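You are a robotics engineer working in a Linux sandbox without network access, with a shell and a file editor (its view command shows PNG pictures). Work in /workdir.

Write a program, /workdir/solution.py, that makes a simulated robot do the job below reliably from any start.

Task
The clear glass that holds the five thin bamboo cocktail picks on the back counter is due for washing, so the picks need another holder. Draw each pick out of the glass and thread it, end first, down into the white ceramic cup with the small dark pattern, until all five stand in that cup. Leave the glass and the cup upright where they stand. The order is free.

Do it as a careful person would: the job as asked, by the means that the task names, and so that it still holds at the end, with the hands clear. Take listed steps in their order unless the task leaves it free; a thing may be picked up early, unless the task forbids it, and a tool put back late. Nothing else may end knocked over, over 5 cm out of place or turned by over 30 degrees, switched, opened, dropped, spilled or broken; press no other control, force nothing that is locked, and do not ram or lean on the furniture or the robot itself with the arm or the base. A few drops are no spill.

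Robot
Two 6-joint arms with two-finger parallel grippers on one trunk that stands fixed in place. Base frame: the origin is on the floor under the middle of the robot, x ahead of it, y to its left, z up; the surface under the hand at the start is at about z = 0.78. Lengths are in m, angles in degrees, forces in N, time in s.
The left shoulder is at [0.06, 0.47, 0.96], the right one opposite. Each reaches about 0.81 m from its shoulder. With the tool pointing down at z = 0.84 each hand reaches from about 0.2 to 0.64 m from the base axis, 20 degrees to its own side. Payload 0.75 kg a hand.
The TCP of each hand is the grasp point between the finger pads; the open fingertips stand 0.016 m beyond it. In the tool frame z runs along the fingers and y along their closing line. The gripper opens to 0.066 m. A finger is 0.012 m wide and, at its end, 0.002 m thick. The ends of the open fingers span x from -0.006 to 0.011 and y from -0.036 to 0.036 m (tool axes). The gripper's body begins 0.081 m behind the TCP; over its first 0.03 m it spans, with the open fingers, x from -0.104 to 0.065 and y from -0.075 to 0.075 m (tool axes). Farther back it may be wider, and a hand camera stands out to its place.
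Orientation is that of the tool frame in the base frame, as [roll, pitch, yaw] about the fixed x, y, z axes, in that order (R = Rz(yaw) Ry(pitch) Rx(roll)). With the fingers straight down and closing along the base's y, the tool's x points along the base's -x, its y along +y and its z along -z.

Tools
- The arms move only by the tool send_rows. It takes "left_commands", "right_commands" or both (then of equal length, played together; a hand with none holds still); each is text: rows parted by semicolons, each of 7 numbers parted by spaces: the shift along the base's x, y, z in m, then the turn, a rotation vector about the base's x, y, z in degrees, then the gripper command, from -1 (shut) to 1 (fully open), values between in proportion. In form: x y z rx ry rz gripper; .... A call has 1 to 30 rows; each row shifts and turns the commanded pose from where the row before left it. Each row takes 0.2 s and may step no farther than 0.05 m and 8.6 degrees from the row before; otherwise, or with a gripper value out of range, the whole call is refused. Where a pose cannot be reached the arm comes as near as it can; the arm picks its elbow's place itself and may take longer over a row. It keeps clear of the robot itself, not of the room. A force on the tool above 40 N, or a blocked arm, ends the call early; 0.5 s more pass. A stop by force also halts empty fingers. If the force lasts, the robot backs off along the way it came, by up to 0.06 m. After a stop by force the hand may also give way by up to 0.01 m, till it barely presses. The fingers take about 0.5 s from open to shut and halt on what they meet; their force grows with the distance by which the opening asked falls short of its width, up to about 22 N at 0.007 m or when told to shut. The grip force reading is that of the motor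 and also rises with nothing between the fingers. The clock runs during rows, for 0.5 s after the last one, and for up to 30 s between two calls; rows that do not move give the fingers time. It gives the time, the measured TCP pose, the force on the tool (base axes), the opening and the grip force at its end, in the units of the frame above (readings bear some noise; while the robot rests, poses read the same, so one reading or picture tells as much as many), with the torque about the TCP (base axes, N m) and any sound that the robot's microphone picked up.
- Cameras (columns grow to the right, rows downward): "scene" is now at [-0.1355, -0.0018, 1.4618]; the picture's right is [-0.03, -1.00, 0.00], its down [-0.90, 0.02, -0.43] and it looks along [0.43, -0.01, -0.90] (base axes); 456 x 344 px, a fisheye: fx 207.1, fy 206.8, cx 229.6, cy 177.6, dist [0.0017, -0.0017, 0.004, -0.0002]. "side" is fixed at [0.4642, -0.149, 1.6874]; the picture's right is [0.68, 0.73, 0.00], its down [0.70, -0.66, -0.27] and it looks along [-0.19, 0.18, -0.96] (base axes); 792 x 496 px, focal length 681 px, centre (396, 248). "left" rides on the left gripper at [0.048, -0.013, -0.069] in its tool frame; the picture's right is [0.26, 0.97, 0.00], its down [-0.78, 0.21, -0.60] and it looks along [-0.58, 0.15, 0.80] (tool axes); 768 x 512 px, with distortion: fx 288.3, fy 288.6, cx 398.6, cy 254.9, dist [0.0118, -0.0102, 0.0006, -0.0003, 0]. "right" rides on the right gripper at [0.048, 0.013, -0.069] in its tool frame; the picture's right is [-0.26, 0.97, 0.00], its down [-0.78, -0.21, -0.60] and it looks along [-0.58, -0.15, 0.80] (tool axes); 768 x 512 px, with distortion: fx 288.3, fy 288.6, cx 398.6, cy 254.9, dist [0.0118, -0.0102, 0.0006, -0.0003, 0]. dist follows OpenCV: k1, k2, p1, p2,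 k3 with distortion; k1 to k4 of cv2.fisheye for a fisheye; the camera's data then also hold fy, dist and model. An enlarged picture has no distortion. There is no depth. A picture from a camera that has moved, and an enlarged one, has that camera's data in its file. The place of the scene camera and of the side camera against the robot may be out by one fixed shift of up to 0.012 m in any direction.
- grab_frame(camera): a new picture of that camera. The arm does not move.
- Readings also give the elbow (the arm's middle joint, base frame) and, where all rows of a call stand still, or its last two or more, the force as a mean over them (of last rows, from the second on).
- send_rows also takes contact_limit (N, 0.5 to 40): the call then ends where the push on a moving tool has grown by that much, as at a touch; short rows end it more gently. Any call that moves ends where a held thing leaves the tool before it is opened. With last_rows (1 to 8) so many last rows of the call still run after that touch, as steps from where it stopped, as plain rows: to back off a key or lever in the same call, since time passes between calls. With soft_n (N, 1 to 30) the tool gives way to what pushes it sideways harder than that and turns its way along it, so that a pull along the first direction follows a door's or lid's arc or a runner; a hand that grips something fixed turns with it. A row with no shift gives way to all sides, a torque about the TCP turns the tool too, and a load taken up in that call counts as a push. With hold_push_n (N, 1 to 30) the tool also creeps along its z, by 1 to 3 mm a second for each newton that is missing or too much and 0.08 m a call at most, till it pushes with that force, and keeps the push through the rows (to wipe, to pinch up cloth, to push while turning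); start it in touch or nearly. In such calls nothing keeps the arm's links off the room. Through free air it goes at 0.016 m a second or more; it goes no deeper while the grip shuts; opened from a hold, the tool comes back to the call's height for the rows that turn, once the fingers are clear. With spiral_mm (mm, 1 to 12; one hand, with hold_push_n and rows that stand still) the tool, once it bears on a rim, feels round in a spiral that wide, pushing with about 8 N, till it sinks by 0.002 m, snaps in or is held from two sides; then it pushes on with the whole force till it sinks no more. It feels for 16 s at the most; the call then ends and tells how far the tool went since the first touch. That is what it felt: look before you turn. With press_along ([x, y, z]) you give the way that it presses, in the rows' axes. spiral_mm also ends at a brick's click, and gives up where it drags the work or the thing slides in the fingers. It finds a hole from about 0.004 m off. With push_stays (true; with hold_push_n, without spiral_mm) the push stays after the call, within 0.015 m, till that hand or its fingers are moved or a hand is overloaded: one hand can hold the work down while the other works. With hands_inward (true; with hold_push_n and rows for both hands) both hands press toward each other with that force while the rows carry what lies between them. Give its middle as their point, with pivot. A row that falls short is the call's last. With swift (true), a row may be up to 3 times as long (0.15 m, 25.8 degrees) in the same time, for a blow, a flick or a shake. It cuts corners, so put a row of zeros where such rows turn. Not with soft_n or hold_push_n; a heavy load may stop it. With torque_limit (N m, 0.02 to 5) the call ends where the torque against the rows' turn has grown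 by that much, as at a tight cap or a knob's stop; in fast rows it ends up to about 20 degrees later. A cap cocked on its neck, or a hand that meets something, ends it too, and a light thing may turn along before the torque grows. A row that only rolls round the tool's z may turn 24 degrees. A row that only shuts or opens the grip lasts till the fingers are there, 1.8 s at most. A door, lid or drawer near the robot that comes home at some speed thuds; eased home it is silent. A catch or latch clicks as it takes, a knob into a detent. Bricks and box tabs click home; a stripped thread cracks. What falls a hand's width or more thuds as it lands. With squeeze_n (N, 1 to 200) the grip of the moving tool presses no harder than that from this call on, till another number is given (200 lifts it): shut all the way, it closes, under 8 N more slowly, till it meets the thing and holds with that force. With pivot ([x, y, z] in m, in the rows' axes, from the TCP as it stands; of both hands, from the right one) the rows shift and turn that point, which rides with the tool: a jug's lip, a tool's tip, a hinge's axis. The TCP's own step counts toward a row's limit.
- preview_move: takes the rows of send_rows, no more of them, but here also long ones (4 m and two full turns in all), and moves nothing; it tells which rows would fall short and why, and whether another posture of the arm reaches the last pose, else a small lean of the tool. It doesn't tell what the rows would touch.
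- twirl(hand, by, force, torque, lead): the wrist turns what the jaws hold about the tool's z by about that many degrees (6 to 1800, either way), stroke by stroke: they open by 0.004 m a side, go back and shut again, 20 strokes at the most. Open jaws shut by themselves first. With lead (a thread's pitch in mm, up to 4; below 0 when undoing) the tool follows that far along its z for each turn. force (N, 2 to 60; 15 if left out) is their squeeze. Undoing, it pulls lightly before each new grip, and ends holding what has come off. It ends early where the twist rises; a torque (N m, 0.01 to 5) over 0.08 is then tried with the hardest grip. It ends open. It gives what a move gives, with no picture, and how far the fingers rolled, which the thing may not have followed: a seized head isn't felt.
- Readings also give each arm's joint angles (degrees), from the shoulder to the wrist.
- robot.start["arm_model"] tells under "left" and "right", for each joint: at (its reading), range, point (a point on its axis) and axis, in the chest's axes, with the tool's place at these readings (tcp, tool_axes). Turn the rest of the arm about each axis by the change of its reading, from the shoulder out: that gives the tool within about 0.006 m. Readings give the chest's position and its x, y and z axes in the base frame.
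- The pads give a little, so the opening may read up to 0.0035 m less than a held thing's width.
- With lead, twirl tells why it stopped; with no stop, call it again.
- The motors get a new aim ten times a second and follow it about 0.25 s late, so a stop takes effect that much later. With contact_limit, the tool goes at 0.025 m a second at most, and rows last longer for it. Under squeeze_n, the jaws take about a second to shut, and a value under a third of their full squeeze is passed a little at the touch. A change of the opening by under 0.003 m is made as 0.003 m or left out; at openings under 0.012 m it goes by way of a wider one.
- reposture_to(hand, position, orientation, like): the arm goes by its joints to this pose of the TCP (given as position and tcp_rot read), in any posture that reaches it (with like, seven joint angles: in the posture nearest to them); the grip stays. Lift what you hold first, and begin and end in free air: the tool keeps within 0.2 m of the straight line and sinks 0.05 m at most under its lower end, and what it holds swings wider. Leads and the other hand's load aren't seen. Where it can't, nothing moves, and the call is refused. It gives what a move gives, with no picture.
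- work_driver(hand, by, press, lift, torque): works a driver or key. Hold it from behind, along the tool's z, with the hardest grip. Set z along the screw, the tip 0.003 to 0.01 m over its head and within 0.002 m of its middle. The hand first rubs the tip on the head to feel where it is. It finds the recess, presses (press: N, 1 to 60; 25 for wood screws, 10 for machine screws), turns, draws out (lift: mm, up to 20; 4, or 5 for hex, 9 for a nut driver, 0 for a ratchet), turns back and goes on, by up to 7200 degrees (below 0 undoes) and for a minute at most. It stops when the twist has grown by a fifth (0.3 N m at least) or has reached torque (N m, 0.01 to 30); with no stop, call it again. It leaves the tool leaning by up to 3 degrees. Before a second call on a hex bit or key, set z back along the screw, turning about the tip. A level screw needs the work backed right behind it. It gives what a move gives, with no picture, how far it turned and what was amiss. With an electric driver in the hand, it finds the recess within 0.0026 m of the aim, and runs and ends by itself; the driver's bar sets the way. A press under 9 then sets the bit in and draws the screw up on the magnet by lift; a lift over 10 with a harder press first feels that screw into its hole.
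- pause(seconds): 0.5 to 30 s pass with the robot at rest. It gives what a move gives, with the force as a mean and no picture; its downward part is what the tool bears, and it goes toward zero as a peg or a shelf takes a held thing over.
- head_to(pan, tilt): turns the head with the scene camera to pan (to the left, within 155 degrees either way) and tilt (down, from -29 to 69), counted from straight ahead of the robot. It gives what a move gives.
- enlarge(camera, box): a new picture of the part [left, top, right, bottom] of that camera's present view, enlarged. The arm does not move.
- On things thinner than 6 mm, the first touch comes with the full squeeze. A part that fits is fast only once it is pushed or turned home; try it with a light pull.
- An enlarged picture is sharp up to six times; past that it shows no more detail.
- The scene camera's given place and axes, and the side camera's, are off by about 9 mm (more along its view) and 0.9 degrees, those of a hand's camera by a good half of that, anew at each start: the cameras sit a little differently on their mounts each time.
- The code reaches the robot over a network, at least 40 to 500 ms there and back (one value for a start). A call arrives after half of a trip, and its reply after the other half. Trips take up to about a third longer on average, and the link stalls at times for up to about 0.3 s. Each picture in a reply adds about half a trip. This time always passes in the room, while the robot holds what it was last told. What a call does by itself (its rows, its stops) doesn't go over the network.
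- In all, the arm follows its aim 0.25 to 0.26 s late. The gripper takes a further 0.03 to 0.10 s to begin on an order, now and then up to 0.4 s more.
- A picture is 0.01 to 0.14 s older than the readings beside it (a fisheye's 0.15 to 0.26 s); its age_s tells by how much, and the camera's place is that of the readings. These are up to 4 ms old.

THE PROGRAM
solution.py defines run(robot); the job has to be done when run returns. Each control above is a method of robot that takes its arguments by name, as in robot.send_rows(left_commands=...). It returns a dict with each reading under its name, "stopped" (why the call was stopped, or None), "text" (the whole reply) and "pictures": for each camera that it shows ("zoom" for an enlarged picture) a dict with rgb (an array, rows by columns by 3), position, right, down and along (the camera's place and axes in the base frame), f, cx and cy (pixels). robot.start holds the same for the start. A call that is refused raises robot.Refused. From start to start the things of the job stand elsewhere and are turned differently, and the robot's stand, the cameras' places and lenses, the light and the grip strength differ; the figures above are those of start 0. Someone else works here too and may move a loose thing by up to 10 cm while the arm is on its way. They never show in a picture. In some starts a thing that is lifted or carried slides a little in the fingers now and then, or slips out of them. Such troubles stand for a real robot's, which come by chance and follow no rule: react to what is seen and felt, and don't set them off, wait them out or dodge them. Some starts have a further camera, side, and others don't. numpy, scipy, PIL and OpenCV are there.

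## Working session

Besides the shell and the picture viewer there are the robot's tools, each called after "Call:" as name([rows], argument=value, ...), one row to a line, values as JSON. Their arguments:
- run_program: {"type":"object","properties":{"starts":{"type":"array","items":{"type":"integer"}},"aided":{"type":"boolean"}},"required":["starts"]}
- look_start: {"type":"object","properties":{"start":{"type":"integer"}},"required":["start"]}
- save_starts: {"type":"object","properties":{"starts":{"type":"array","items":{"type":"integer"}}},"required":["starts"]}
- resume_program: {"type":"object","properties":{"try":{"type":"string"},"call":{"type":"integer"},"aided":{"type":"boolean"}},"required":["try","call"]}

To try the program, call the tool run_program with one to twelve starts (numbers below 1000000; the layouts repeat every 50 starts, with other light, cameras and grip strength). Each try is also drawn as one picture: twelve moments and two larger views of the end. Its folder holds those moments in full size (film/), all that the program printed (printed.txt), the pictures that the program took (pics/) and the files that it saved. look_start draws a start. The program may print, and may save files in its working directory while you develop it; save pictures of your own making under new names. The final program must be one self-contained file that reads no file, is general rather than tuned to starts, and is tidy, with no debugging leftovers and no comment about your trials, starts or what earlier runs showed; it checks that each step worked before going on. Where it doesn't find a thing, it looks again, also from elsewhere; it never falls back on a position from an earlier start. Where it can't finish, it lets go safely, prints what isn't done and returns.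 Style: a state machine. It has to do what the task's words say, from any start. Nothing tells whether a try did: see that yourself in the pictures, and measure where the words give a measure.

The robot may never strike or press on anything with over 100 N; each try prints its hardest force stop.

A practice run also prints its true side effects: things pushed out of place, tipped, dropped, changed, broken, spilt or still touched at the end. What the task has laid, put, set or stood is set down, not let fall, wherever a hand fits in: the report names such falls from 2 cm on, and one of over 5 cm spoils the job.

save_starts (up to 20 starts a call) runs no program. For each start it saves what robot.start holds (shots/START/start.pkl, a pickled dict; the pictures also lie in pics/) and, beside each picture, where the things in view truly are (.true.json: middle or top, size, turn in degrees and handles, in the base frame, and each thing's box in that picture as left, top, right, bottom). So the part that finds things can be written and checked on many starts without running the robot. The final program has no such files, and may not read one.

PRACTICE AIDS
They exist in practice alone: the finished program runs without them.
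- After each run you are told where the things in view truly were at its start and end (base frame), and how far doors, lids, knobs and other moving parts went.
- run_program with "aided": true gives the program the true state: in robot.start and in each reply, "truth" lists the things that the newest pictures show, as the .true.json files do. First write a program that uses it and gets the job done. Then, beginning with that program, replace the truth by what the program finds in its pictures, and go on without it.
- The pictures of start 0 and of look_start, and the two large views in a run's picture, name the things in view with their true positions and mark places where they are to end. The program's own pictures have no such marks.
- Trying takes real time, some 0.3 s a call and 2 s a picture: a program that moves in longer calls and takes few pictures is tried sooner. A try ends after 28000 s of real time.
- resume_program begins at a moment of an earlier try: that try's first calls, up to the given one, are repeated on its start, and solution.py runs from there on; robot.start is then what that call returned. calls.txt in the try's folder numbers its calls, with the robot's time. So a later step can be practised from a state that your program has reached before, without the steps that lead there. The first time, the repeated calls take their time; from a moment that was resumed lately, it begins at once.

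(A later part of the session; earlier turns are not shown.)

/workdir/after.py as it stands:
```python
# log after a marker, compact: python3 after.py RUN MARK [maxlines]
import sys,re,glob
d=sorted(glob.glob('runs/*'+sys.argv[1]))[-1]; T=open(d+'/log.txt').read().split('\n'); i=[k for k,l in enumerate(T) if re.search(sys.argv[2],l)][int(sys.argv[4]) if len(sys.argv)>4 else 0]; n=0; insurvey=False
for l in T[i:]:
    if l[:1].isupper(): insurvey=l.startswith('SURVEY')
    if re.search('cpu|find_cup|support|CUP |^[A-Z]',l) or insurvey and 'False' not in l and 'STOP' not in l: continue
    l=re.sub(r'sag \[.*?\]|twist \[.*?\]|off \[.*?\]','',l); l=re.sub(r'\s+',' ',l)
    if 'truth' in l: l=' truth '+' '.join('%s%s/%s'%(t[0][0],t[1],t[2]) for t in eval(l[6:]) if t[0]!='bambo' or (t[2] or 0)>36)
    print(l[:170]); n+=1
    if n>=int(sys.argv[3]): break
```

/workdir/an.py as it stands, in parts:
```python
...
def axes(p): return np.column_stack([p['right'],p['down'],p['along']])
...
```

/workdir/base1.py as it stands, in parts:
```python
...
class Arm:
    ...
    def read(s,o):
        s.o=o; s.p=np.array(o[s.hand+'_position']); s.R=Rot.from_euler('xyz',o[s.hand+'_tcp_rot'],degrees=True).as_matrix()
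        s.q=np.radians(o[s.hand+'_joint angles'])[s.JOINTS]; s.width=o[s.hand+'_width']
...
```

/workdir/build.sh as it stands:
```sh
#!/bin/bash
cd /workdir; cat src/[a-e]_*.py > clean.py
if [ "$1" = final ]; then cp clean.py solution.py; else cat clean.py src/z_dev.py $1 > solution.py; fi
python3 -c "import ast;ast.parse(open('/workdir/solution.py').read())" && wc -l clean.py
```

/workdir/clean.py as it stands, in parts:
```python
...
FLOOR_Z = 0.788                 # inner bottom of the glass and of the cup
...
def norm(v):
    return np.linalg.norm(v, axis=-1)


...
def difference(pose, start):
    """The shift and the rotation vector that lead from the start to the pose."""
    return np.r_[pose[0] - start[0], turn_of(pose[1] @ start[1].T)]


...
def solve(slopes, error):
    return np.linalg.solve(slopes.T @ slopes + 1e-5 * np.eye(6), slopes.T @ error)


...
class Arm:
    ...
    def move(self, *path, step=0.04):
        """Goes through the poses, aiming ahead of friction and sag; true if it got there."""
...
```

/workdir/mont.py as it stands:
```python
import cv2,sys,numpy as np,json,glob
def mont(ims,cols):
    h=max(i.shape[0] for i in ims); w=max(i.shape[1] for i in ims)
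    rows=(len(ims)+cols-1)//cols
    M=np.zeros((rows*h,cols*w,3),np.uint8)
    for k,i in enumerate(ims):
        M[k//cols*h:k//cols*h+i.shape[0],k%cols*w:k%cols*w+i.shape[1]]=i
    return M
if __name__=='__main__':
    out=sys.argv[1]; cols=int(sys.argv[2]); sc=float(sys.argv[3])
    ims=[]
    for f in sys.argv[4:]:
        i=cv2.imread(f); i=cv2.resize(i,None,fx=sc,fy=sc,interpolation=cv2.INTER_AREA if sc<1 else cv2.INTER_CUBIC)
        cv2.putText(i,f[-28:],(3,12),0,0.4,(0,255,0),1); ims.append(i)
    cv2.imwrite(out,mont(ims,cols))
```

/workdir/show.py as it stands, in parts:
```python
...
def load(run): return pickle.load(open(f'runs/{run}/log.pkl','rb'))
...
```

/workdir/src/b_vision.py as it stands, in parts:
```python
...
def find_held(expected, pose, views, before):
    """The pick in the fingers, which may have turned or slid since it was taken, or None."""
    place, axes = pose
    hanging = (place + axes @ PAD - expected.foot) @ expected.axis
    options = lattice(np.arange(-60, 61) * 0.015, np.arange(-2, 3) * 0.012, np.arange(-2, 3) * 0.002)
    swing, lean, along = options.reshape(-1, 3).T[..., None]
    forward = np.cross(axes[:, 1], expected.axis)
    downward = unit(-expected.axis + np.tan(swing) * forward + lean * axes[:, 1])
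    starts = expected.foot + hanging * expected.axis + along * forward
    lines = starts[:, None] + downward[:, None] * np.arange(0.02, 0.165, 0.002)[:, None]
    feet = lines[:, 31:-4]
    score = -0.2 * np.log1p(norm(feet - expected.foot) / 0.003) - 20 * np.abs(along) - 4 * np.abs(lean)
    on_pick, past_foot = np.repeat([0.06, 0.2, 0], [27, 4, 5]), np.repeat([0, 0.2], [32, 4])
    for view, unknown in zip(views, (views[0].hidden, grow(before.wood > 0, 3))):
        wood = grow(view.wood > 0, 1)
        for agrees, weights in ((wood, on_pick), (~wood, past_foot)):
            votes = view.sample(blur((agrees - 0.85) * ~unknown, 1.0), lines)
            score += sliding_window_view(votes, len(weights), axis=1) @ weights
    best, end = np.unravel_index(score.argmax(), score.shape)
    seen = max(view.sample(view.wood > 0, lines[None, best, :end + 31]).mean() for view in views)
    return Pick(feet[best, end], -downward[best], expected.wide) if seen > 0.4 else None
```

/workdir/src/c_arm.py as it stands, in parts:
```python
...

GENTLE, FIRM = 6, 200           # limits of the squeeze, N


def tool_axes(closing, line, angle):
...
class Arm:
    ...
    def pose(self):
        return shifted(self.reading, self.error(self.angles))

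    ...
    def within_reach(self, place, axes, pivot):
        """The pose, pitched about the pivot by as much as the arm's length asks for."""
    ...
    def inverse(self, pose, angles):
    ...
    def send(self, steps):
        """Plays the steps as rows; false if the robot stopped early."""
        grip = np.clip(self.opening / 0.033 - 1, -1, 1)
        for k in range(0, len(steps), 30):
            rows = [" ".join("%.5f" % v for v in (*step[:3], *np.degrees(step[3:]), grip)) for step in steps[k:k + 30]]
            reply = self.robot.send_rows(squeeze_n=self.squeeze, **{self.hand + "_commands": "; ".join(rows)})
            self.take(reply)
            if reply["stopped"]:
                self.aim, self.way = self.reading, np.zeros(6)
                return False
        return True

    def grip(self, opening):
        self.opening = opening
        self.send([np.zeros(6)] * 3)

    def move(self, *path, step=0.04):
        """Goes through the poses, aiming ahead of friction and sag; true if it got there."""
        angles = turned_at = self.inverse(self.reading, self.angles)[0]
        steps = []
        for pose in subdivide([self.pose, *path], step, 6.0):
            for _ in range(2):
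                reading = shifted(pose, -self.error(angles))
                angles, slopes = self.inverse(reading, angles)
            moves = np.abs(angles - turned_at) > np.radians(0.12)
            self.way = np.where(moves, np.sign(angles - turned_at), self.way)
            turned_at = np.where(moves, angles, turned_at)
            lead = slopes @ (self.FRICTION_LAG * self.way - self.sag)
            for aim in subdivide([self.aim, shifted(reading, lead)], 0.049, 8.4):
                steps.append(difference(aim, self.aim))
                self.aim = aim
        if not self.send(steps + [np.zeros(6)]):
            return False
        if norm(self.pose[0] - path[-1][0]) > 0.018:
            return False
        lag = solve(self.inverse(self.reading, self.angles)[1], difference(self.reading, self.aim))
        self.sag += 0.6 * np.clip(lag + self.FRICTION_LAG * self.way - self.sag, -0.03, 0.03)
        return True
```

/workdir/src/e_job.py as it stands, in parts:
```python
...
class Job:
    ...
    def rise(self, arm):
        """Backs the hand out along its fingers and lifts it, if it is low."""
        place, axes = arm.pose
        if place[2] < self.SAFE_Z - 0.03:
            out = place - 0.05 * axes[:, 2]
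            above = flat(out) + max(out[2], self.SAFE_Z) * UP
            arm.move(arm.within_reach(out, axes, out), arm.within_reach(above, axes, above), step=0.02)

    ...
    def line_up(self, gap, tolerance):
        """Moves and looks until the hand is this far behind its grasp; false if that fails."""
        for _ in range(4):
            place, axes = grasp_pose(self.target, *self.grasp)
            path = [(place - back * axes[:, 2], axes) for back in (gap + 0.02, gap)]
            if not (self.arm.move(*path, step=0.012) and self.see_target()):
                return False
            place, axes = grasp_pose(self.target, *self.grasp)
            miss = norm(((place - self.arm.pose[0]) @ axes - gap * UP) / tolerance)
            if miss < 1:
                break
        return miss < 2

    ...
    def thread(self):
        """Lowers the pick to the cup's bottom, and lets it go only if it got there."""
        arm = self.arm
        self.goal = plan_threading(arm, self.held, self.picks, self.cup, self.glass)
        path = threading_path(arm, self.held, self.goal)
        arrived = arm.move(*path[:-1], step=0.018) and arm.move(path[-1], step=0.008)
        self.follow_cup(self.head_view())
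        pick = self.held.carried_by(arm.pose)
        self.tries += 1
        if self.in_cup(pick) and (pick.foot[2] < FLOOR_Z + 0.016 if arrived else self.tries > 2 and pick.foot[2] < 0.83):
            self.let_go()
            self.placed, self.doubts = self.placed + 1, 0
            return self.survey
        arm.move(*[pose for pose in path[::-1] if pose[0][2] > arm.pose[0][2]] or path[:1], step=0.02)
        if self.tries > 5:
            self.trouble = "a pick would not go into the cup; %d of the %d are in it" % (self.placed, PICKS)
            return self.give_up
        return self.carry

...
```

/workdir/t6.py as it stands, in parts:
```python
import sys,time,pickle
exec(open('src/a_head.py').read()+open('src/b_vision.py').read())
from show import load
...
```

View /workdir/v/a.png

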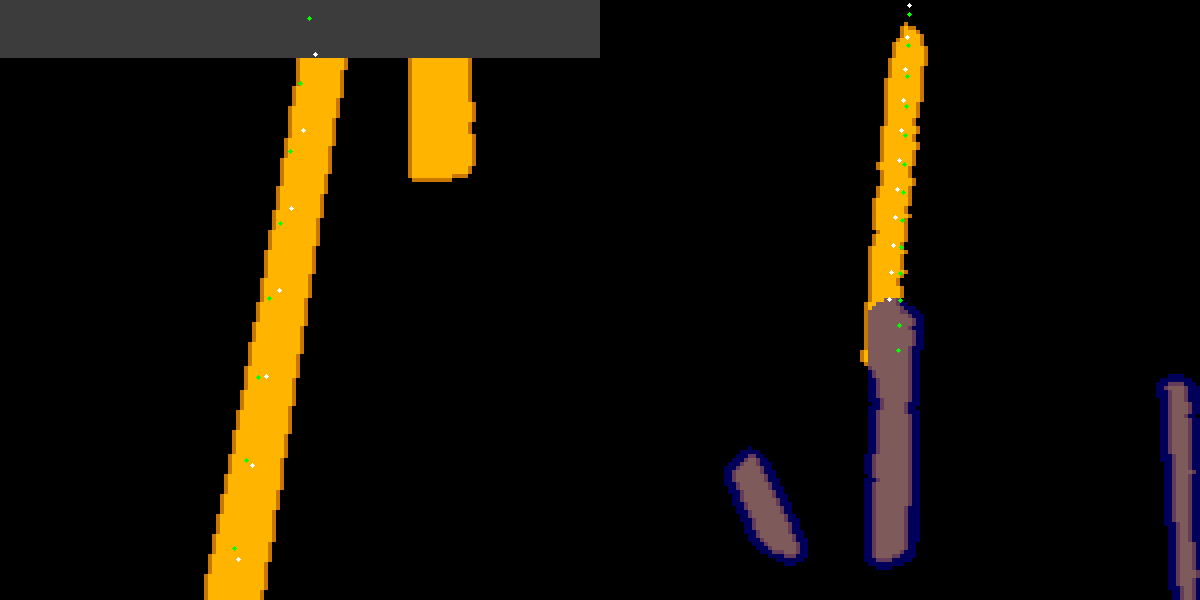

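```bash
cd /workdir && python3 - <<'E'
import re
p='src/b_vision.py'; s=open(p).read()
s=s.replace("""    lines = starts[:, None] + downward[:, None] * np.arange(0.02, 0.165, 0.002)[:, None]
    feet = lines[:, 31:-4]
    score = -0.2 * np.log1p(norm(feet - expected.foot) / 0.003) - 20 * np.abs(along) - 4 * np.abs(lean)
""","""    lengths = np.arange(0.02, 0.165, 0.002)
    lines = starts[:, None] + downward[:, None] * lengths[:, None]
    feet = lines[:, 31:-4]
    score = -0.2 * np.log1p(norm(feet - expected.foot) / 0.003) - 20 * np.abs(along) - 4 * np.abs(lean)
    score -= 40 * np.maximum(hanging - lengths[31:-4], 0)       # a pick slides down, hardly up
""")
open(p,'w').write(s)
p='src/e_job.py'; s=open(p).read()
s=s.replace("""        arrived = arm.move(*path[:-1], step=0.018) and arm.move(path[-1], step=0.008)
""","""        if arm.move(*path[:-1], step=0.018):
            arm.move(path[-1], step=0.008)
""")
s=s.replace("(pick.foot[2] < FLOOR_Z + 0.016 if arrived else self.tries > 2 and pick.foot[2] < 0.83)","pick.foot[2] < FLOOR_Z + (0.02 if self.tries == 1 else 0.04)")
open(p,'w').write(s)
E
sed -i '/v.hidden\[:3\]/d' t25.py; ./build.sh; python3 t25.py 009 010 011 014 015 | grep -v 'None   None'
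```

```text
1126 clean.py
009_start21 8 True True   -2/ 0   -3/11   -0/ 6
009_start21 13 True True   +1/ 0  -12/21   +1/ 2
009_start21 14 False True  -13/ 0   -9/14   -9/17
009_start21 19 True True   +1/ 0   -1/10   -1/ 6
009_start21 24 True True   -1/ 0   -8/13   -2/ 0
009_start21 25 False True   -9/ 0   -6/ 3   -6/ 5
009_start3 16 True True   -3/ 0   -6/ 7   -3/ 0
010_start0 22 True True   +8/ 0   +0/ 6   +0/ 6
010_start7 19 True True   -4/ 0   -2/ 2   -6/ 5
011_start17 11 True False   +0/ 0   +3/18   +1/17
011_start18 16 True False   +0/ 0   -3/15   -3/15
011_start19 4 True False   +0/ 0   -3/14   -3/14
011_start23 21 True False   +0/ 0  +10/ 9   -0/ 4
014_start14 8 True True   +6/ 0   +4/ 6   +4/ 6
014_start14 12 True True  +28/ 0   +1/16   +1/16
014_start23 4 True True   +5/ 0   +7/ 4   +3/ 2
014_start24 15 True False   +0/ 0  -37/10  -37/10
015_start14 3 True True   -0/ 0   -2/20   -2/20
015_start14 12 True True   +3/ 0   +2/20   +2/20
015_start18 7 True True   +3/ 0   +3/16   +3/16
015_start23 11 True True   +6/ 0   +6/ 2   +6/ 2
015_start23 16 True False   +0/ 0  -24/23  -24/23
015_start25 11 True True   +1/ 0  +24/ 4   -0/ 3
015_start25 12 False True  +24/ 0  +24/ 0  +24/ 0
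015_start25 13 False True  +24/ 0  +24/ 2  +24/ 2
015_start25 14 False True  +23/ 0  +19/ 8  +19/ 8
015_start25 15 False True  +20/ 0  +20/ 0  +20/ 0
015_start25 16 False True  +17/ 0  +40/ 4  +18/ 6
015_start25 17 False True  +41/ 0  +41/ 0  +41/ 0
015_start25 22 True False   +0/ 0  -33/ 5  -33/ 5
015_start26 5 True True   +5/ 0   +4/11   +4/11
195
```

```bash
cd /workdir && python3 after.py 015_start14 DROPPED 45; echo; python3 after.py 015_start26 DROPPED 32
```

```text
 DROPPED at [421.4 -37.4 885. ]
 goal top[374 -2 932] tilt 6 az -50 foot [ 9.6 -11.5] lean 19 clear 13.1
 #110 t202 right move True [0.377, -0.004, 1.072] lean 19 err [-0.8 2.3 -6. ] [-0.6 0.5 -0.1] w 0.0
 #111 locate right True [0.49] innov 2.3/0.4
 held None None snap 17
 release top[ 376 -2 1078] tilt 6 az -43 foot [ 10.4 -13.3 939.1]
 #113 grip 0.014 -> 0.0139 0.1
 fallen (array([447.7, -56.3, 781.5]), array([ 550.4, -151.5, 781.6]))
 cup [355. 21.2 885. ] glass [ 416.1 -104.8 885. ] snap 18
 out top[450 -95 927] tilt 7 az 17
 out top[ 550 -151 782] tilt 90 az -43
 truth p[353, 10, 832]/0 b[488, -112, 783]/90 w[410, -113, 833]/0
 chose right top[450 -95 927] tilt 7 az 17 depth 0.014 inhand 17 misalign 10 yaw 26 clear 15.7
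 #125 t230 right move True [0.444, -0.097, 1.03] lean 10 err [ 0.1 4. -6.5] [-0.3 -0.3 0.1] w 0.0175
 #126 t232 right move True [0.444, -0.097, 0.957] lean 10 err [-2.6 -1.8 -4.3] [-0.4 -0. 0.1] w 0.0175
 #127 locate right True [0.41] innov 1.7/0.4
 target True top[449 -95 927] tilt 7 az 20 miss [-3. 1.1 37. ]
 #128 t234 right move True [0.451, -0.094, 0.918] lean 10 err [-2.5 -0.8 -1. ] [0. 0.3 0.2] w 0.0175
 #129 locate right True [0.38] innov 1.4/0.5
 target True top[450 -95 927] tilt 7 az 18 miss [-2.2 0.1 -0.3]
 #130 grip 0.0 -> 0.0022 12.1
 #131 t239 right move True [0.443, -0.099, 1.072] lean 10 err [1.3 2.5 0.4] [ 0.2 -0.4 -0.4] w 0.0022
 goal top[378 2 932] tilt 6 az -40 foot [11.5 -9.6] lean 18 clear 15.3
 #132 t242 right move True [0.38, -0.001, 1.072] lean 19 err [1.7 0.4 0.6] [ 0.1 0.2 -0.1] w 0.0022
 #133 locate right True [0.49] innov 3.4/0.4
 held [ 4.1 -0. 0.7] [ 0.1 -0. 1.9] snap 21
 goal top[378 2 932] tilt 6 az -40 foot [11.5 -9.6] lean 20 clear 16.6
 #135 t246 right move True [0.379, 0.002, 0.936] lean 20 err [-3.7 -2.9 -2.6] [-0.8 0.3 0.5] w 0.0022
 #136 t248 right move True [0.378, 0.003, 0.921] lean 20 err [-1. -1.3 -1.4] [-0.2 0.2 0.3] w 0.0022
 release top[377 1 931] tilt 6 az -37 foot [ 9.9 -11.5 791.6]
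 #138 grip 0.014 -> 0.0143 0.0
 fallen (array([ 550.3, -151.7, 781.7]), array([447. , -57.3, 781.5]))
 cup [355. 21.2 885. ] glass [ 416.1 -104.8 885. ] snap 22
 out top[447 -57 782] tilt 90 az 138
 truth p[353, 10, 832]/0 b[488, -112, 783]/90 w[410, -113, 833]/0
 chose right top[ 550 -152 782] tilt 90 az -42 depth 0.014 inhand 89 misalign 90 yaw 76 clear 16.1
 #151 t276 right move True [0.545, -0.147, 1.03] lean 17 err [-1.5 2.1 -6.2] [-1. -0.4 -0.3] w 0.0184
 #152 t278 right move True [0.545, -0.147, 0.956] lean 1 err [-3.4 -1.3 15.2] [ 0.6 -2.7 -0.2] w 0.0184
 #153 locate right False [0.08] innov 
 target False top[ 550 -151 782] tilt 90 az -43 miss [ 3.9 -3.8 176.2]
 #155 t285 right move False [0.413, -0.16, 1.055] lean 12 err [-1.6 2.2 18.4] [2. 6.7 0.5] w 0.066
 #157 t288 right move False [0.355, -0.019, 1.059] lean 9 err [-4.2 1.4 18.9] [1. 6.7 0.3] w 0.066
 #159 t292 right move False [0.32, -0.36, 1.1] lean 12 err [-0.3 -0.4 35.3] [4.8 2.3 0.5] w 0.066
 fallen (array([ 554. , -151.3, 781.4]), array([439.1, -86.9, 828.6]))
 cup [355. 21.2 885. ] glass [ 416.1 -104.8 885. ] snap 24

 DROPPED at [471.9 -67.3 885. ]
 goal top[402 -7 932] tilt 6 az 170 foot [-14.8 2.6] lean 21 clear 13.0
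 #119 t253 right move True [0.4, -0.004, 1.073] lean 21 err [ 0.9 -1.4 0.4] [0.6 1.1 0.4] w 0.0
 #120 locate right True [0.52] innov 4.3/0.6
 held None None snap 17
 release top[ 397 -8 1083] tilt 5 az 172 foot [-21.7 1.4 943.3]
 #122 grip 0.014 -> 0.0141 0.1
 fallen (array([446.3, -67. , 781.5]), array([307.6, -86.1, 781.5]))
 cup [431.3 -11.3 885. ] glass [ 485.4 -113. 885. ] snap 18
 out top[ 464 -155 918] tilt 22 az -102
 out top[308 -86 782] tilt 90 az -172
 truth p[412, -13, 832]/0 b[354, -75, 781]/90 w[460, -113, 833]/0
 chose right top[ 464 -155 918] tilt 22 az -102 depth 0.014 inhand 17 misalign 0 yaw 106 clear 9.6
 #134 t285 right move True [0.457, -0.158, 1.03] lean 13 err [-2.3 2.5 -5.4] [-1.6 -1.1 0.2] w 0.018
 #135 t288 right move True [0.457, -0.158, 0.956] lean 13 err [-1.9 -1.8 -3.1] [-1. -0.4 0.1] w 0.018
 #136 locate right True [0.25] innov 4.5/0.7
 target False top[ 464 -154 917] tilt 23 az -102 miss [ 2.1 0.8 48.8]
 fallen (array([445.3, -67.9, 781.6]), array([306.3, -84.5, 784.2]))
 cup [431.3 -12.5 885. ] glass [ 485.4 -113. 885. ] snap 20
 out top[ 461 -152 919] tilt 21 az -106
 out top[306 -85 784] tilt 89 az -173
 truth p[412, -13, 832]/0 b[354, -75, 781]/90 w[460, -113, 833]/0
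 chose right top[ 461 -152 919] tilt 21 az -106 depth 0.014 inhand 9 misalign 0 yaw 66 clear 9.1
 #149 t320 right move True [0.459, -0.171, 1.03] lean 29 err [-2.2 1. -6. ] [-0.8 2. 0.6] w 0.018
 #150 t322 right move True [0.459, -0.171, 0.956] lean 29 err [-3.1 -1. -3.8] [-0.7 1.2 0.7] w 0.018
 #151 locate right True [0.26] innov 6.0/0.4
 target True top[ 461 -152 919] tilt 21 az -104 miss [-0.4 -3.4 51.9]
 #152 t325 right move True [0.462, -0.146, 0.911] lean 29 err [-0.7 -0.4 0.3] [-0.2 0.5 0.4] w 0.018
 #153 locate right True [0.31] innov 3.7/0.4
 target True top[ 461 -152 919] tilt 21 az -104 miss [-0.2 0.6 1.9]
 #154 grip 0.0 -> 0.0024 7.2
 #155 t332 right move True [0.457, -0.175, 1.071] lean 29 err [ 3.5 3. -1.1] [ 0.4 0.3 -0.3] w 0.0024
```

```bash
cd /workdir && python3 - <<'E'
import pickle,glob
L=pickle.load(open(glob.glob('runs/015_start14*')[0]+'/log.pkl','rb'))
for i in (151,152,155):
    n,k,r=L['rec'][i-1]; print(i,n,r['stopped'],r['right_joint angles'],r['right_position'],r['right_tcp_rot'],r['right_wrist_force']); print(r['text'][:500].split('left_position')[0]); print(list(r.keys()) if i==152 else '')
print(L['start']['arm_model']['right']['range'])
E
grep -n '#15[1-9] \|#16[0-9] ' runs/015_start14/log.txt | cut -c1-190 | head -14
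```

```text
151 send_rows None [32.5, 35.8, 0.0, 46.2, 2.5, 83.5, 73.7] [0.5371, -0.1562, 1.0169] [165.4, 1.7, 138.6] [-22.9, -15.6, -9.2]
time: 276.4


152 send_rows None [32.3, 56.6, 0.0, 15.4, 2.6, 107.8, 73.8] [0.537, -0.1589, 0.969] [179.1, -2.2, 139.2] [7.5, 5.7, 1.6]
time: 277.8

['stopped', 'text', 'time', 'left_position', 'left_tcp_rot', 'left_wrist_force', 'left_torque', 'left_width', 'left_finger_force', 'left_joint angles', 'left_elbow', 'right_position', 'right_tcp_rot', 'right_wrist_force', 'right_torque', 'right_width', 'right_finger_force', 'right_joint angles', 'right_elbow', 'right hand out of reach, approached as far as the arm can', "right joints allow a turn about the tool's z of", 'chest position', 'chest axes', 'head pan, tilt', 'truth', 'pictures']
155 send_rows None [34.3, 18.4, 0.0, 64.9, 14.8, 94.0, -36.4] [0.4097, -0.1695, 1.0678] [169.7, 11.1, -109.0] [15.6, 9.3, 4.3]
time: 284.9


[[-175.0, 175.0], [-104.0, 70.0], [0.0, 0.0], [2.0, 178.0], [-175.0, 175.0], [-105.0, 126.0], [-175.0, 175.0]]
323:   #151 t276 right move True [0.545, -0.147, 1.03] lean 17 err [-1.5  2.1 -6.2] [-1.  -0.4 -0.3] sag [-0.1 -0.1  1.   0.  -0.4  0. ] w 0.0184
324:   #152 t278 right move True [0.545, -0.147, 0.956] lean 1 err [-3.4 -1.3 15.2] [ 0.6 -2.7 -0.2] sag [ 0.2 -1.1  2.  -0.8 -1.4 -0.4] w 0.0184
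325:   #153 locate right False [0.08] off [ 4.7 10.7  2.2] twist [-0.9 -3.  -1.8] innov 
330:   #154 t280 right move True [0.54, -0.149, 1.03] lean 15 err [-1.4 -1.5 13.4] [ 1.2 -1.6 -0.7] sag [ 0.2 -2.1  3.1 -0.9 -2.3  0. ] w 0.0184
331:   #155 t285 right move False [0.413, -0.16, 1.055] lean 12 err [-1.6  2.2 18.4] [2.  6.7 0.5] sag [ 0.2 -2.1  3.1 -0.9 -2.3  0. ] w 0.066
332:   #156 locate right True [0.37] off [ 1.3 11.9  7.1] twist [-0.5 -3.2 -1.8] innov 2.5/0.2
333:   #157 t288 right move False [0.355, -0.019, 1.059] lean 9 err [-4.2  1.4 18.9] [1.  6.7 0.3] sag [ 0.2 -2.1  3.1 -0.9 -2.3  0. ] w 0.066
334:   #158 locate right True [0.36] off [-4.4 17.7  3.7] twist [ 0.7 -3.2 -2.3] innov 4.6/0.5
335:   #159 t292 right move False [0.32, -0.36, 1.1] lean 12 err [-0.3 -0.4 35.3] [4.8 2.3 0.5] sag [ 0.2 -2.1  3.1 -0.9 -2.3  0. ] w 0.066
336:   #160 t295 left move True [0.363, -0.033, 1.033] lean 24 err [-5.5 -2.5 -5.6] [ 0.1 -0.4 -0.1] sag [-0.6 -0.3  1.1  1.  -0.2 -0.6] w 0.066
337:   #161 locate left True [0.53] off [1.3 3.8 5. ] twist [ 1.3 -5.3 -1.2] innov 1.1/0.1
338:   #162 t298 left move True [0.346, 0.044, 1.053] lean 4 err [ 0.8 -2.   0.1] [-0.1 -0.6  0.1] sag [-0.4 -0.1  0.8  0.7 -0.3 -0.4] w 0.066
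339:   #163 locate left True [0.4] off [2.8 6.8 3.1] twist [ 1.4 -4.9 -0.3] innov 0.6/0.1
340:   #164 t302 left move True [0.32, 0.36, 1.1] lean 12 err [2.  1.5 8.3] [-0.3  0.3 -0. ] sag [-0.9  0.1 -0.2  1.   0.6 -0.9] w 0.066
```

```bash
cd /workdir && for s in 24 25 26; do echo "== $s"; python3 after.py 015_start$s 'chose.*tilt (8|9)[0-9]' 13 | cut -c1-150; done; echo; python3 after.py 014_start14 'snap 11' 8; grep -l 'out of reach' runs/*/log.pkl
```

```text
== 24
 chose left top[ 297 -103 782] tilt 90 az -110 depth 0.014 inhand 81 misalign 70 yaw 46 clear 12.1
 #155 t273 left move True [0.23, -0.1, 1.03] lean 29 err [-5.9 -3.8 -8.3] [ 0.6 0.4 -0.3] w 0.0186
 #156 t275 left move False [0.23, -0.1, 0.956] lean 22 err [ -1.4 0.9 -20.7] [ 1.8 -0.3 0.3] w 0.0186
 fallen (array([344.1, 28.2, 782.2]), array([ 295.5, -103.1, 781.6]))
 cup [275. 53.7 885. ] glass [372. -24.3 885. ] snap 26
 out top[ 295 -103 782] tilt 90 az -110
 truth p[264, 64, 832]/0 b[308, -26, 781]/90
 chose left top[ 295 -103 782] tilt 90 az -110 depth 0.014 inhand 81 misalign 70 yaw 47 clear 12.5
 #169 t302 left move True [0.229, -0.1, 1.03] lean 28 err [-10.7 -1.9 -8.1] [ 0.3 0.7 -0.9] w 0.0178
 #170 t304 left move False [0.229, -0.1, 0.956] lean 22 err [ -2.2 3.7 -26.2] [2.5 0.3 0.2] w 0.0178
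 fallen (array([344.6, 28.3, 781.7]), array([ 296.4, -103.1, 781.6]))
 cup [275. 53.7 885. ] glass [372. -24.3 885. ] snap 27
 out top[ 296 -103 782] tilt 90 az -110
== 25
 chose left top[690 202 782] tilt 92 az 43 depth 0.014 inhand 97 misalign 60 yaw 71 clear 32.3
 #183 t317 left move True [0.6, 0.255, 1.03] lean 30 err [-1.1 -3.4 -7. ] [ 0.8 -0.1 0.2] w 0.0175
 #184 t319 left move True [0.6, 0.255, 0.956] lean 30 err [-2. -0.4 -3.9] [ 0.4 -0.2 0. ] w 0.0175
 #185 locate left True [0.48] innov 1.4/0.2
 target True top[689 202 782] tilt 92 az 43 miss [ -2. -3. 185.5]
 #186 t324 left move True [0.677, 0.199, 0.793] lean 30 err [-2.4 1.2 6.9] [-0.3 -0.8 0.1] w 0.0179
 #187 locate left True [0.32] innov 0.0/0.0
 target True top[690 202 782] tilt 91 az 43 miss [-0.6 1.2 7.4]
 STOPPED 188 stopped in row 5 (left hand): the force on the tool passed its limit at 40 N (the readings are from after the stop); the commanded pose i
 #188 t326 left move False [0.677, 0.199, 0.793] lean 30 err [-0.1 0.9 7.1] [-0.2 -0.2 0.2] w 0.0175
 #194 t338 left move False [0.32, 0.36, 1.1] lean 12 err [ 3.1 -0.2 18.4] [-1.6 -1.8 0. ] w 0.0661
 fallen (array([689.7, 201.7, 781.5]), array([587.1, 106.7, 788. ]))
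 cup [503.8 102.5 885. ] glass [472.8 -9.2 885. ] snap 31
== 26
 chose right top[306 -85 785] tilt 89 az -173 depth 0.014 inhand 57 misalign 90 yaw 130 clear 17.5
 #175 t377 right move True [0.211, -0.096, 1.03] lean 32 err [-3.3 0.8 1.4] [-1.6 -0.2 -0.6] w 0.0177
 #176 t379 right move True [0.211, -0.096, 0.956] lean 32 err [-2. -2.6 -0.3] [-1.2 0.4 -0. ] w 0.0177
 #177 locate right True [0.22] innov 8.7/0.7
 target True top[304 -87 782] tilt 90 az -172 miss [ -2. -10.3 191.2]
 #178 t384 right move False [0.308, -0.087, 0.791] lean 32 err [-15.5 -0.7 18.1] [-0.2 0.5 -0. ] w 0.0177
 #179 t388 right move False [0.267, -0.091, 1.03] lean 31 err [-10.8 2.1 17.2] [-0.5 -0.4 -0.1] w 0.0177
 fallen (array([445.9, -66.6, 781.5]), array([307.2, -86.1, 781.6]))
 cup [431.3 -11.3 885. ] glass [ 485.4 -113. 885. ] snap 26
 out top[307 -86 782] tilt 90 az -172
 truth p[412, -13, 832]/0 b[354, -75, 781]/90 w[460, -113, 833]/0
 chose right top[307 -86 782] tilt 90 az -172 depth 0.014 inhand 57 misalign 90 yaw 131 clear 14.1
 #191 t422 right move True [0.204, -0.101, 1.03] lean 33 err [-11.5 4. -2.4] [-2.4 0.3 1.6] w 0.0183

 target True top[425 -66 912] tilt 27 az 104 miss [-1.4 -0.8 -1.8]
 #75 grip 0.0 -> 0.0133 4.0
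 #76 t148 left move True [0.417, -0.029, 1.058] lean 31 err [ 1.8 0.2 -13.3] [1.9 0.9 0.1] w 0.0024
 goal top[332 41 932] tilt 6 az 140 foot [-11.5 9.6] lean 11 clear 18.3
 #77 t150 left move True [0.331, 0.04, 1.074] lean 11 err [-0.7 -1.4 3.2] [-0.5 1.1 -0.2] w 0.0018
 #78 locate left True [0.44] innov 2.2/0.4
 held [20.6 -1.8 22.8] [-0.1 -0.1 26.3] snap 12
 goal top[332 41 932] tilt 6 az 140 foot [-11.5 9.6] lean 20 clear 28.6
runs/015_start14/log.pkl
runs/015_start24/log.pkl
runs/015_start25/log.pkl
runs/015_start26/log.pkl
```

```bash
cd /workdir && grep -n 'locate\|mount\|cup \[' runs/015_start26/log.txt | cut -c1-150 | head -34; python3 - <<'E'
import pickle,glob
L=pickle.load(open(glob.glob('runs/015_start24*')[0]+'/log.pkl','rb'))
for i in (155,156):
    n,k,r=L['rec'][i-1]; print(i,n,r['stopped'],r['left_joint angles'],r['left_position'],[ (k,r[k]) for k in r if 'reach' in k or 'clear' in k])
E
```

```text
4:   find_cup [425.   -2.5]
6:   mount [ 49.7 -15.2 -81.3]
7:   #6 locate left True [0.41] off [ 8.5  6.8 12.6] twist [-0.9  0.   1.8] innov 16.6/2.0
9:   mount [ 49.7 -15.2 -81.3]
10:   #8 locate left True [0.35] off [9.9 6.  9.8] twist [-0.7 -0.4  2.3] innov 4.1/0.9
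13:   mount [ 46.2   9.  -68. ]
14:   #11 locate right True [0.35] off [11.7  8.9  1.2] twist [ 0.7 -0.6 -1.1] innov 14.8/1.5
16:   mount [ 46.2   9.  -68. ]
17:   #13 locate right True [0.37] off [11.9  8.8  2.3] twist [ 0.6 -0.8 -1.5] innov 2.9/0.4
21:   find_cup [431.3 -11.3]
22:  cup [431.3 -11.3 885. ] glass [ 485.6 -116.3  885. ] snap 0
36:   #18 locate right True [0.28] off [19.6 -4.2  6.2] twist [-0.7  0.4 -1.1] innov 6.1/1.1
43:   #21 locate right True [0.37] off [20.6 -3.2  8.1] twist [-0.4 -0.6 -1.1] innov 3.0/0.2
45:   #23 locate right True [0.28] off [17.4  5.   1.7] twist [-0.5 -0.8 -1.4] innov 12.7/1.2
48:   #26 locate left True [0.47] off [13.2 -5.4  8.4] twist [-2.6 -0.9  2. ] innov 3.1/0.3
50:   #28 locate left True [0.4] off [14.7 -2.5  7.2] twist [-1.9 -1.5  2.9] innov 0.6/0.1
54:   find_cup [431.3 -11.3]
55:  cup [431.3 -11.3 885. ] glass [ 483.2 -113.8  885. ] snap 2
69:   #33 locate right True [0.36] off [21.5 -2.6  1.5] twist [-0.6 -1.  -1.1] innov 6.4/0.7
73:   #35 locate right True [0.36] off [22.4 -2.5  1.9] twist [-0.4 -1.  -1. ] innov 4.0/0.4
84:   #39 locate right True [0.46] off [18.4  1.5  5.5] twist [-0.2 -0.8 -1.1] innov 5.5/0.5
85:   find_cup [431.3 -12.5]
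92:   find_cup [431.3 -11.3]
99:   #47 locate right True [0.48] off [20.1 -3.   6.9] twist [-0.3 -0.7 -0.9] innov 2.3/0.3
101:   #49 locate right True [0.4] off [18.6  0.7  5. ] twist [-0.3 -1.  -1.2] innov 3.2/0.3
104:   #52 locate left True [0.43] off [14.6 -4.4  8.2] twist [-2.1 -0.6  2.3] innov 1.3/0.3
106:   #54 locate left True [0.36] off [15.3 -2.2  7.4] twist [-1.6 -1.2  3. ] innov 1.3/0.1
110:   find_cup [431.3 -12.5]
111:  cup [431.3 -12.5 885. ] glass [ 487.6 -114.7  885. ] snap 6
125:   #59 locate right True [0.4] off [21.5 -2.1  3.6] twist [-0.2 -1.2 -0.8] innov 3.8/0.2
129:   #61 locate right True [0.35] off [22.8 -2.6  2.5] twist [-0.2 -1.2 -0.8] innov 2.6/0.1
140:   #65 locate right True [0.45] off [19.3  1.4  5.3] twist [-0.3 -0.7 -1.1] innov 5.5/0.4
141:   find_cup [431.3 -12.5]
148:   find_cup [431.3 -12.5]
155 send_rows None [83.6, 39.0, 0.0, 43.7, -24.2, 81.2, -20.6] [0.2057, -0.1033, 1.0191] []
156 send_rows None [82.5, 56.0, 0.0, 26.9, -22.5, 95.6, -27.1] [0.211, -0.0985, 0.9313] []
```

```bash
cd /workdir && python3 snap.py 015_start26 3 0 1 && sed -n 20,48p runs/015_start26/log.txt | cut -c1-170
```

```text
RECOGNISE
   find_cup [431.3 -11.3]
  cup [431.3 -11.3 885. ] glass [ 485.6 -116.3  885. ] snap 0
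     out  top[ 509 -136  927] tilt 7 az -39
     out  top[497 -83 927] tilt 6 az 78
     out  top[ 484 -152  927] tilt 7 az -93
     out  top[ 518 -107  927] tilt 6 az 20
     out  top[468 -83 927] tilt 8 az 129
   truth [('bambo', [449, -90, 858], 7), ('patte', [412, -13, 832], 0), ('bambo', [471, -90, 858], 7), ('bambo', [485, -107, 858], 7), ('bambo', [480, -129, 858], 7), ('b
   cpu 4.5
CHOOSE
  chose right top[ 484 -152  927] tilt 7 az -93 depth 0.014 inhand 21 misalign 10 yaw 56 clear 8.2
   cpu 0.1
APPROACH
   #16 t39 right move True [0.485, -0.169, 1.03] lean 28 err [-0.2 -0.1 -4.9] [-1.1  1.6  0.4] sag [-0.6  0.7 -0.2  0.7  0.7 -0.3] w 0.0183
   #17 t41 right move True [0.485, -0.169, 0.956] lean 28 err [-3.8  0.8 -3.5] [-0.7  1.1  0.5] sag [-0.4  1.  -0.3  0.5  1.3 -0.1] w 0.0183
   #18 locate right True [0.28] off [19.6 -4.2  6.2] twist [-0.7  0.4 -1.1] innov 6.1/1.1
   support 0 14 snap 1
   target False top[ 484 -152  927] tilt 8 az -86 miss [-1.8 -1.9 42.8]
   cpu 0.5
SURVEY
   #19 t44 right move True [0.486, -0.194, 1.03] lean 28 err [ 1.9  0.6 -2.9] [ 0.2  0.6 -0. ] sag [-0.5  1.4 -0.7  0.8  1.5 -0.1] w 0.0183
   #20 t47 right move True [0.473, -0.165, 1.051] lean 12 err [-0.1  1.3  2. ] [ 0.9 -0.5  0.4] sag [-0.6  1.1 -0.4  1.1  1.  -0.5] w 0.066
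   #21 locate right True [0.37] off [20.6 -3.2  8.1] twist [-0.4 -0.6 -1.1] innov 3.0/0.2
   #22 t50 right move True [0.418, -0.049, 1.053] lean 10 err [-1.4  2.3  0.9] [ 0.2 -0.4 -0. ] sag [-0.4  1.  -0.3  1.   0.8 -0.3] w 0.066
   #23 locate right True [0.28] off [17.4  5.   1.7] twist [-0.5 -0.8 -1.4] innov 12.7/1.2
   #24 t54 right move True [0.32, -0.36, 1.1] lean 12 err [ 2.3 -3.   4.6] [ 0.4 -1.6  0.2] sag [-0.8  0.5 -0.3  0.9  0.3 -0.9] w 0.066
   #25 t57 left move True [0.424, -0.039, 1.016] lean 29 err [-9.2 -3.9 -7.4] [-0.   0.1 -0.4] sag [-0.7 -0.1 -0.1  1.3  0.3 -0.9] w 0.066
   #26 locate left True [0.47] off [13.2 -5.4  8.4] twist [-2.6 -0.9  2. ] innov 3.1/0.3
```

View /workdir/v/a.png

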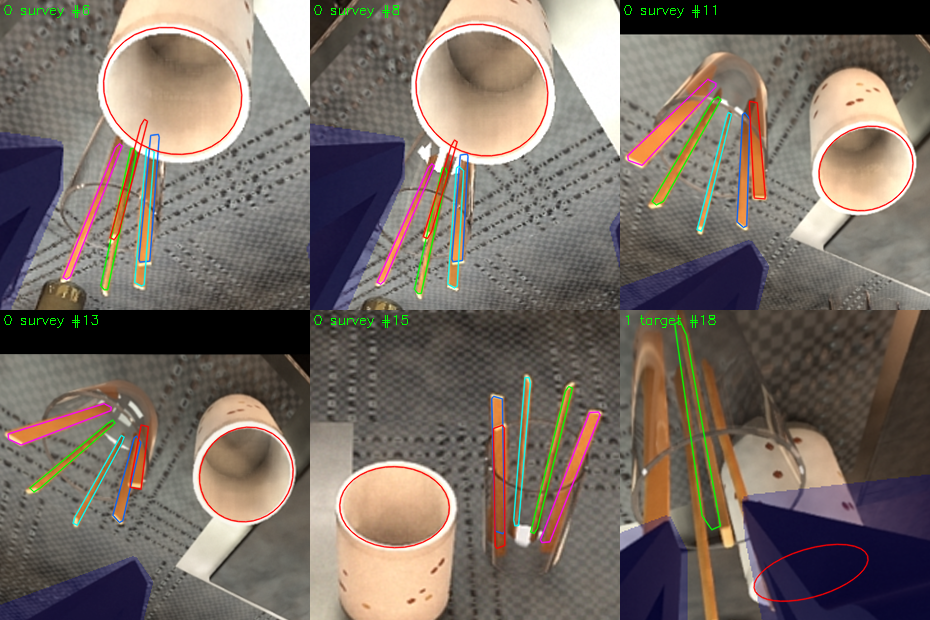

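```bash
cd /workdir && python3 - <<'E'
p='src/c_arm.py'; s=open(p).read()
s=s.replace('''        """Plays the steps as rows; false if the robot stopped early."""''','''        """Plays the steps as rows; false if the robot stopped early or fell short."""''')
s=s.replace('''            if reply["stopped"]:
''','''            if reply["stopped"] or "out of reach" in reply["text"]:
''')
s=s.replace('''        self.opening = opening
        self.send([np.zeros(6)] * 3)
''','''        """Sets the fingers, and gives them time while they are still far from there."""
        self.opening = opening
        for _ in range(3):
            self.send([np.zeros(6)] * 3)
            if abs(self.width - opening) < 0.008:
                break
''')
s=s.replace('''        if norm(self.pose[0] - path[-1][0]) > 0.018:
            return False
        lag = solve(self.inverse(self.reading, self.angles)[1], difference(self.reading, self.aim))
        self.sag += 0.6 * np.clip(lag + self.FRICTION_LAG * self.way - self.sag, -0.03, 0.03)
        return True
''','''        miss = norm(self.pose[0] - path[-1][0])
        if miss < 0.012 or self.pose[0][2] > FREE_Z:
            lag = solve(self.inverse(self.reading, self.angles)[1], difference(self.reading, self.aim))
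            self.sag += 0.6 * np.clip(lag + self.FRICTION_LAG * self.way - self.sag, -0.03, 0.03)
        return miss < 0.018
''')
s=s.replace('''GENTLE, FIRM = 6, 200           # limits of the squeeze, N
''','''GENTLE, FIRM = 6, 200           # limits of the squeeze, N
FREE_Z = 1.0                    # a hand above this touches nothing
''')
open(p,'w').write(s)
p='src/e_job.py'; s=open(p).read()
s=s.replace("if place[2] < self.SAFE_Z - 0.03:","if place[2] < FREE_Z:")
s=s.replace('''            path = [(place - back * axes[:, 2], axes) for back in (gap + 0.02, gap)]
''','''            path = [self.arm.within_reach(place - back * axes[:, 2], axes, place) for back in (gap + 0.02, gap)]
''')
open(p,'w').write(s)
E
python3 - <<'E'
import pickle,glob
L=pickle.load(open(glob.glob('/workdir/runs/015_start14*')[0]+'/log.pkl','rb'))
r=L['rec'][151][2]; print([l for l in r['text'].split('\n') if 'reach' in l or 'allow' in l])
ks=set()
for d in glob.glob('/workdir/runs/01[0-5]*/log.pkl'):
    for n,k,r in pickle.load(open(d,'rb'))['rec']: ks|=set(r)
print([k for k in ks if not k.startswith(('left_','right_'))])
E
```

```text
['right hand out of reach, approached as far as the arm can: row 4 (row 4: the arm is stretched; short by 0.011 m and 4.0 degrees)', "right joints allow a turn about the tool's z of: [100.0, -240.0]"]
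['left hand out of reach, approached as far as the arm can', 'truth', 'head pan, tilt', "right joints allow a turn about the tool's z of", "left joints allow a turn about the tool's z of", 'text', '3.25 times; it has an f, cx and cy of its own', 'stops so far', 'chest position', 'right hand out of reach, approached as far as the arm can', 'taken', 'time', 'stopped in row 5 (left hand)', 'pictures', 'chest axes', 'stopped', 'heard']
```

```bash
cd /workdir && ./build.sh
```

```text
1131 clean.py
```

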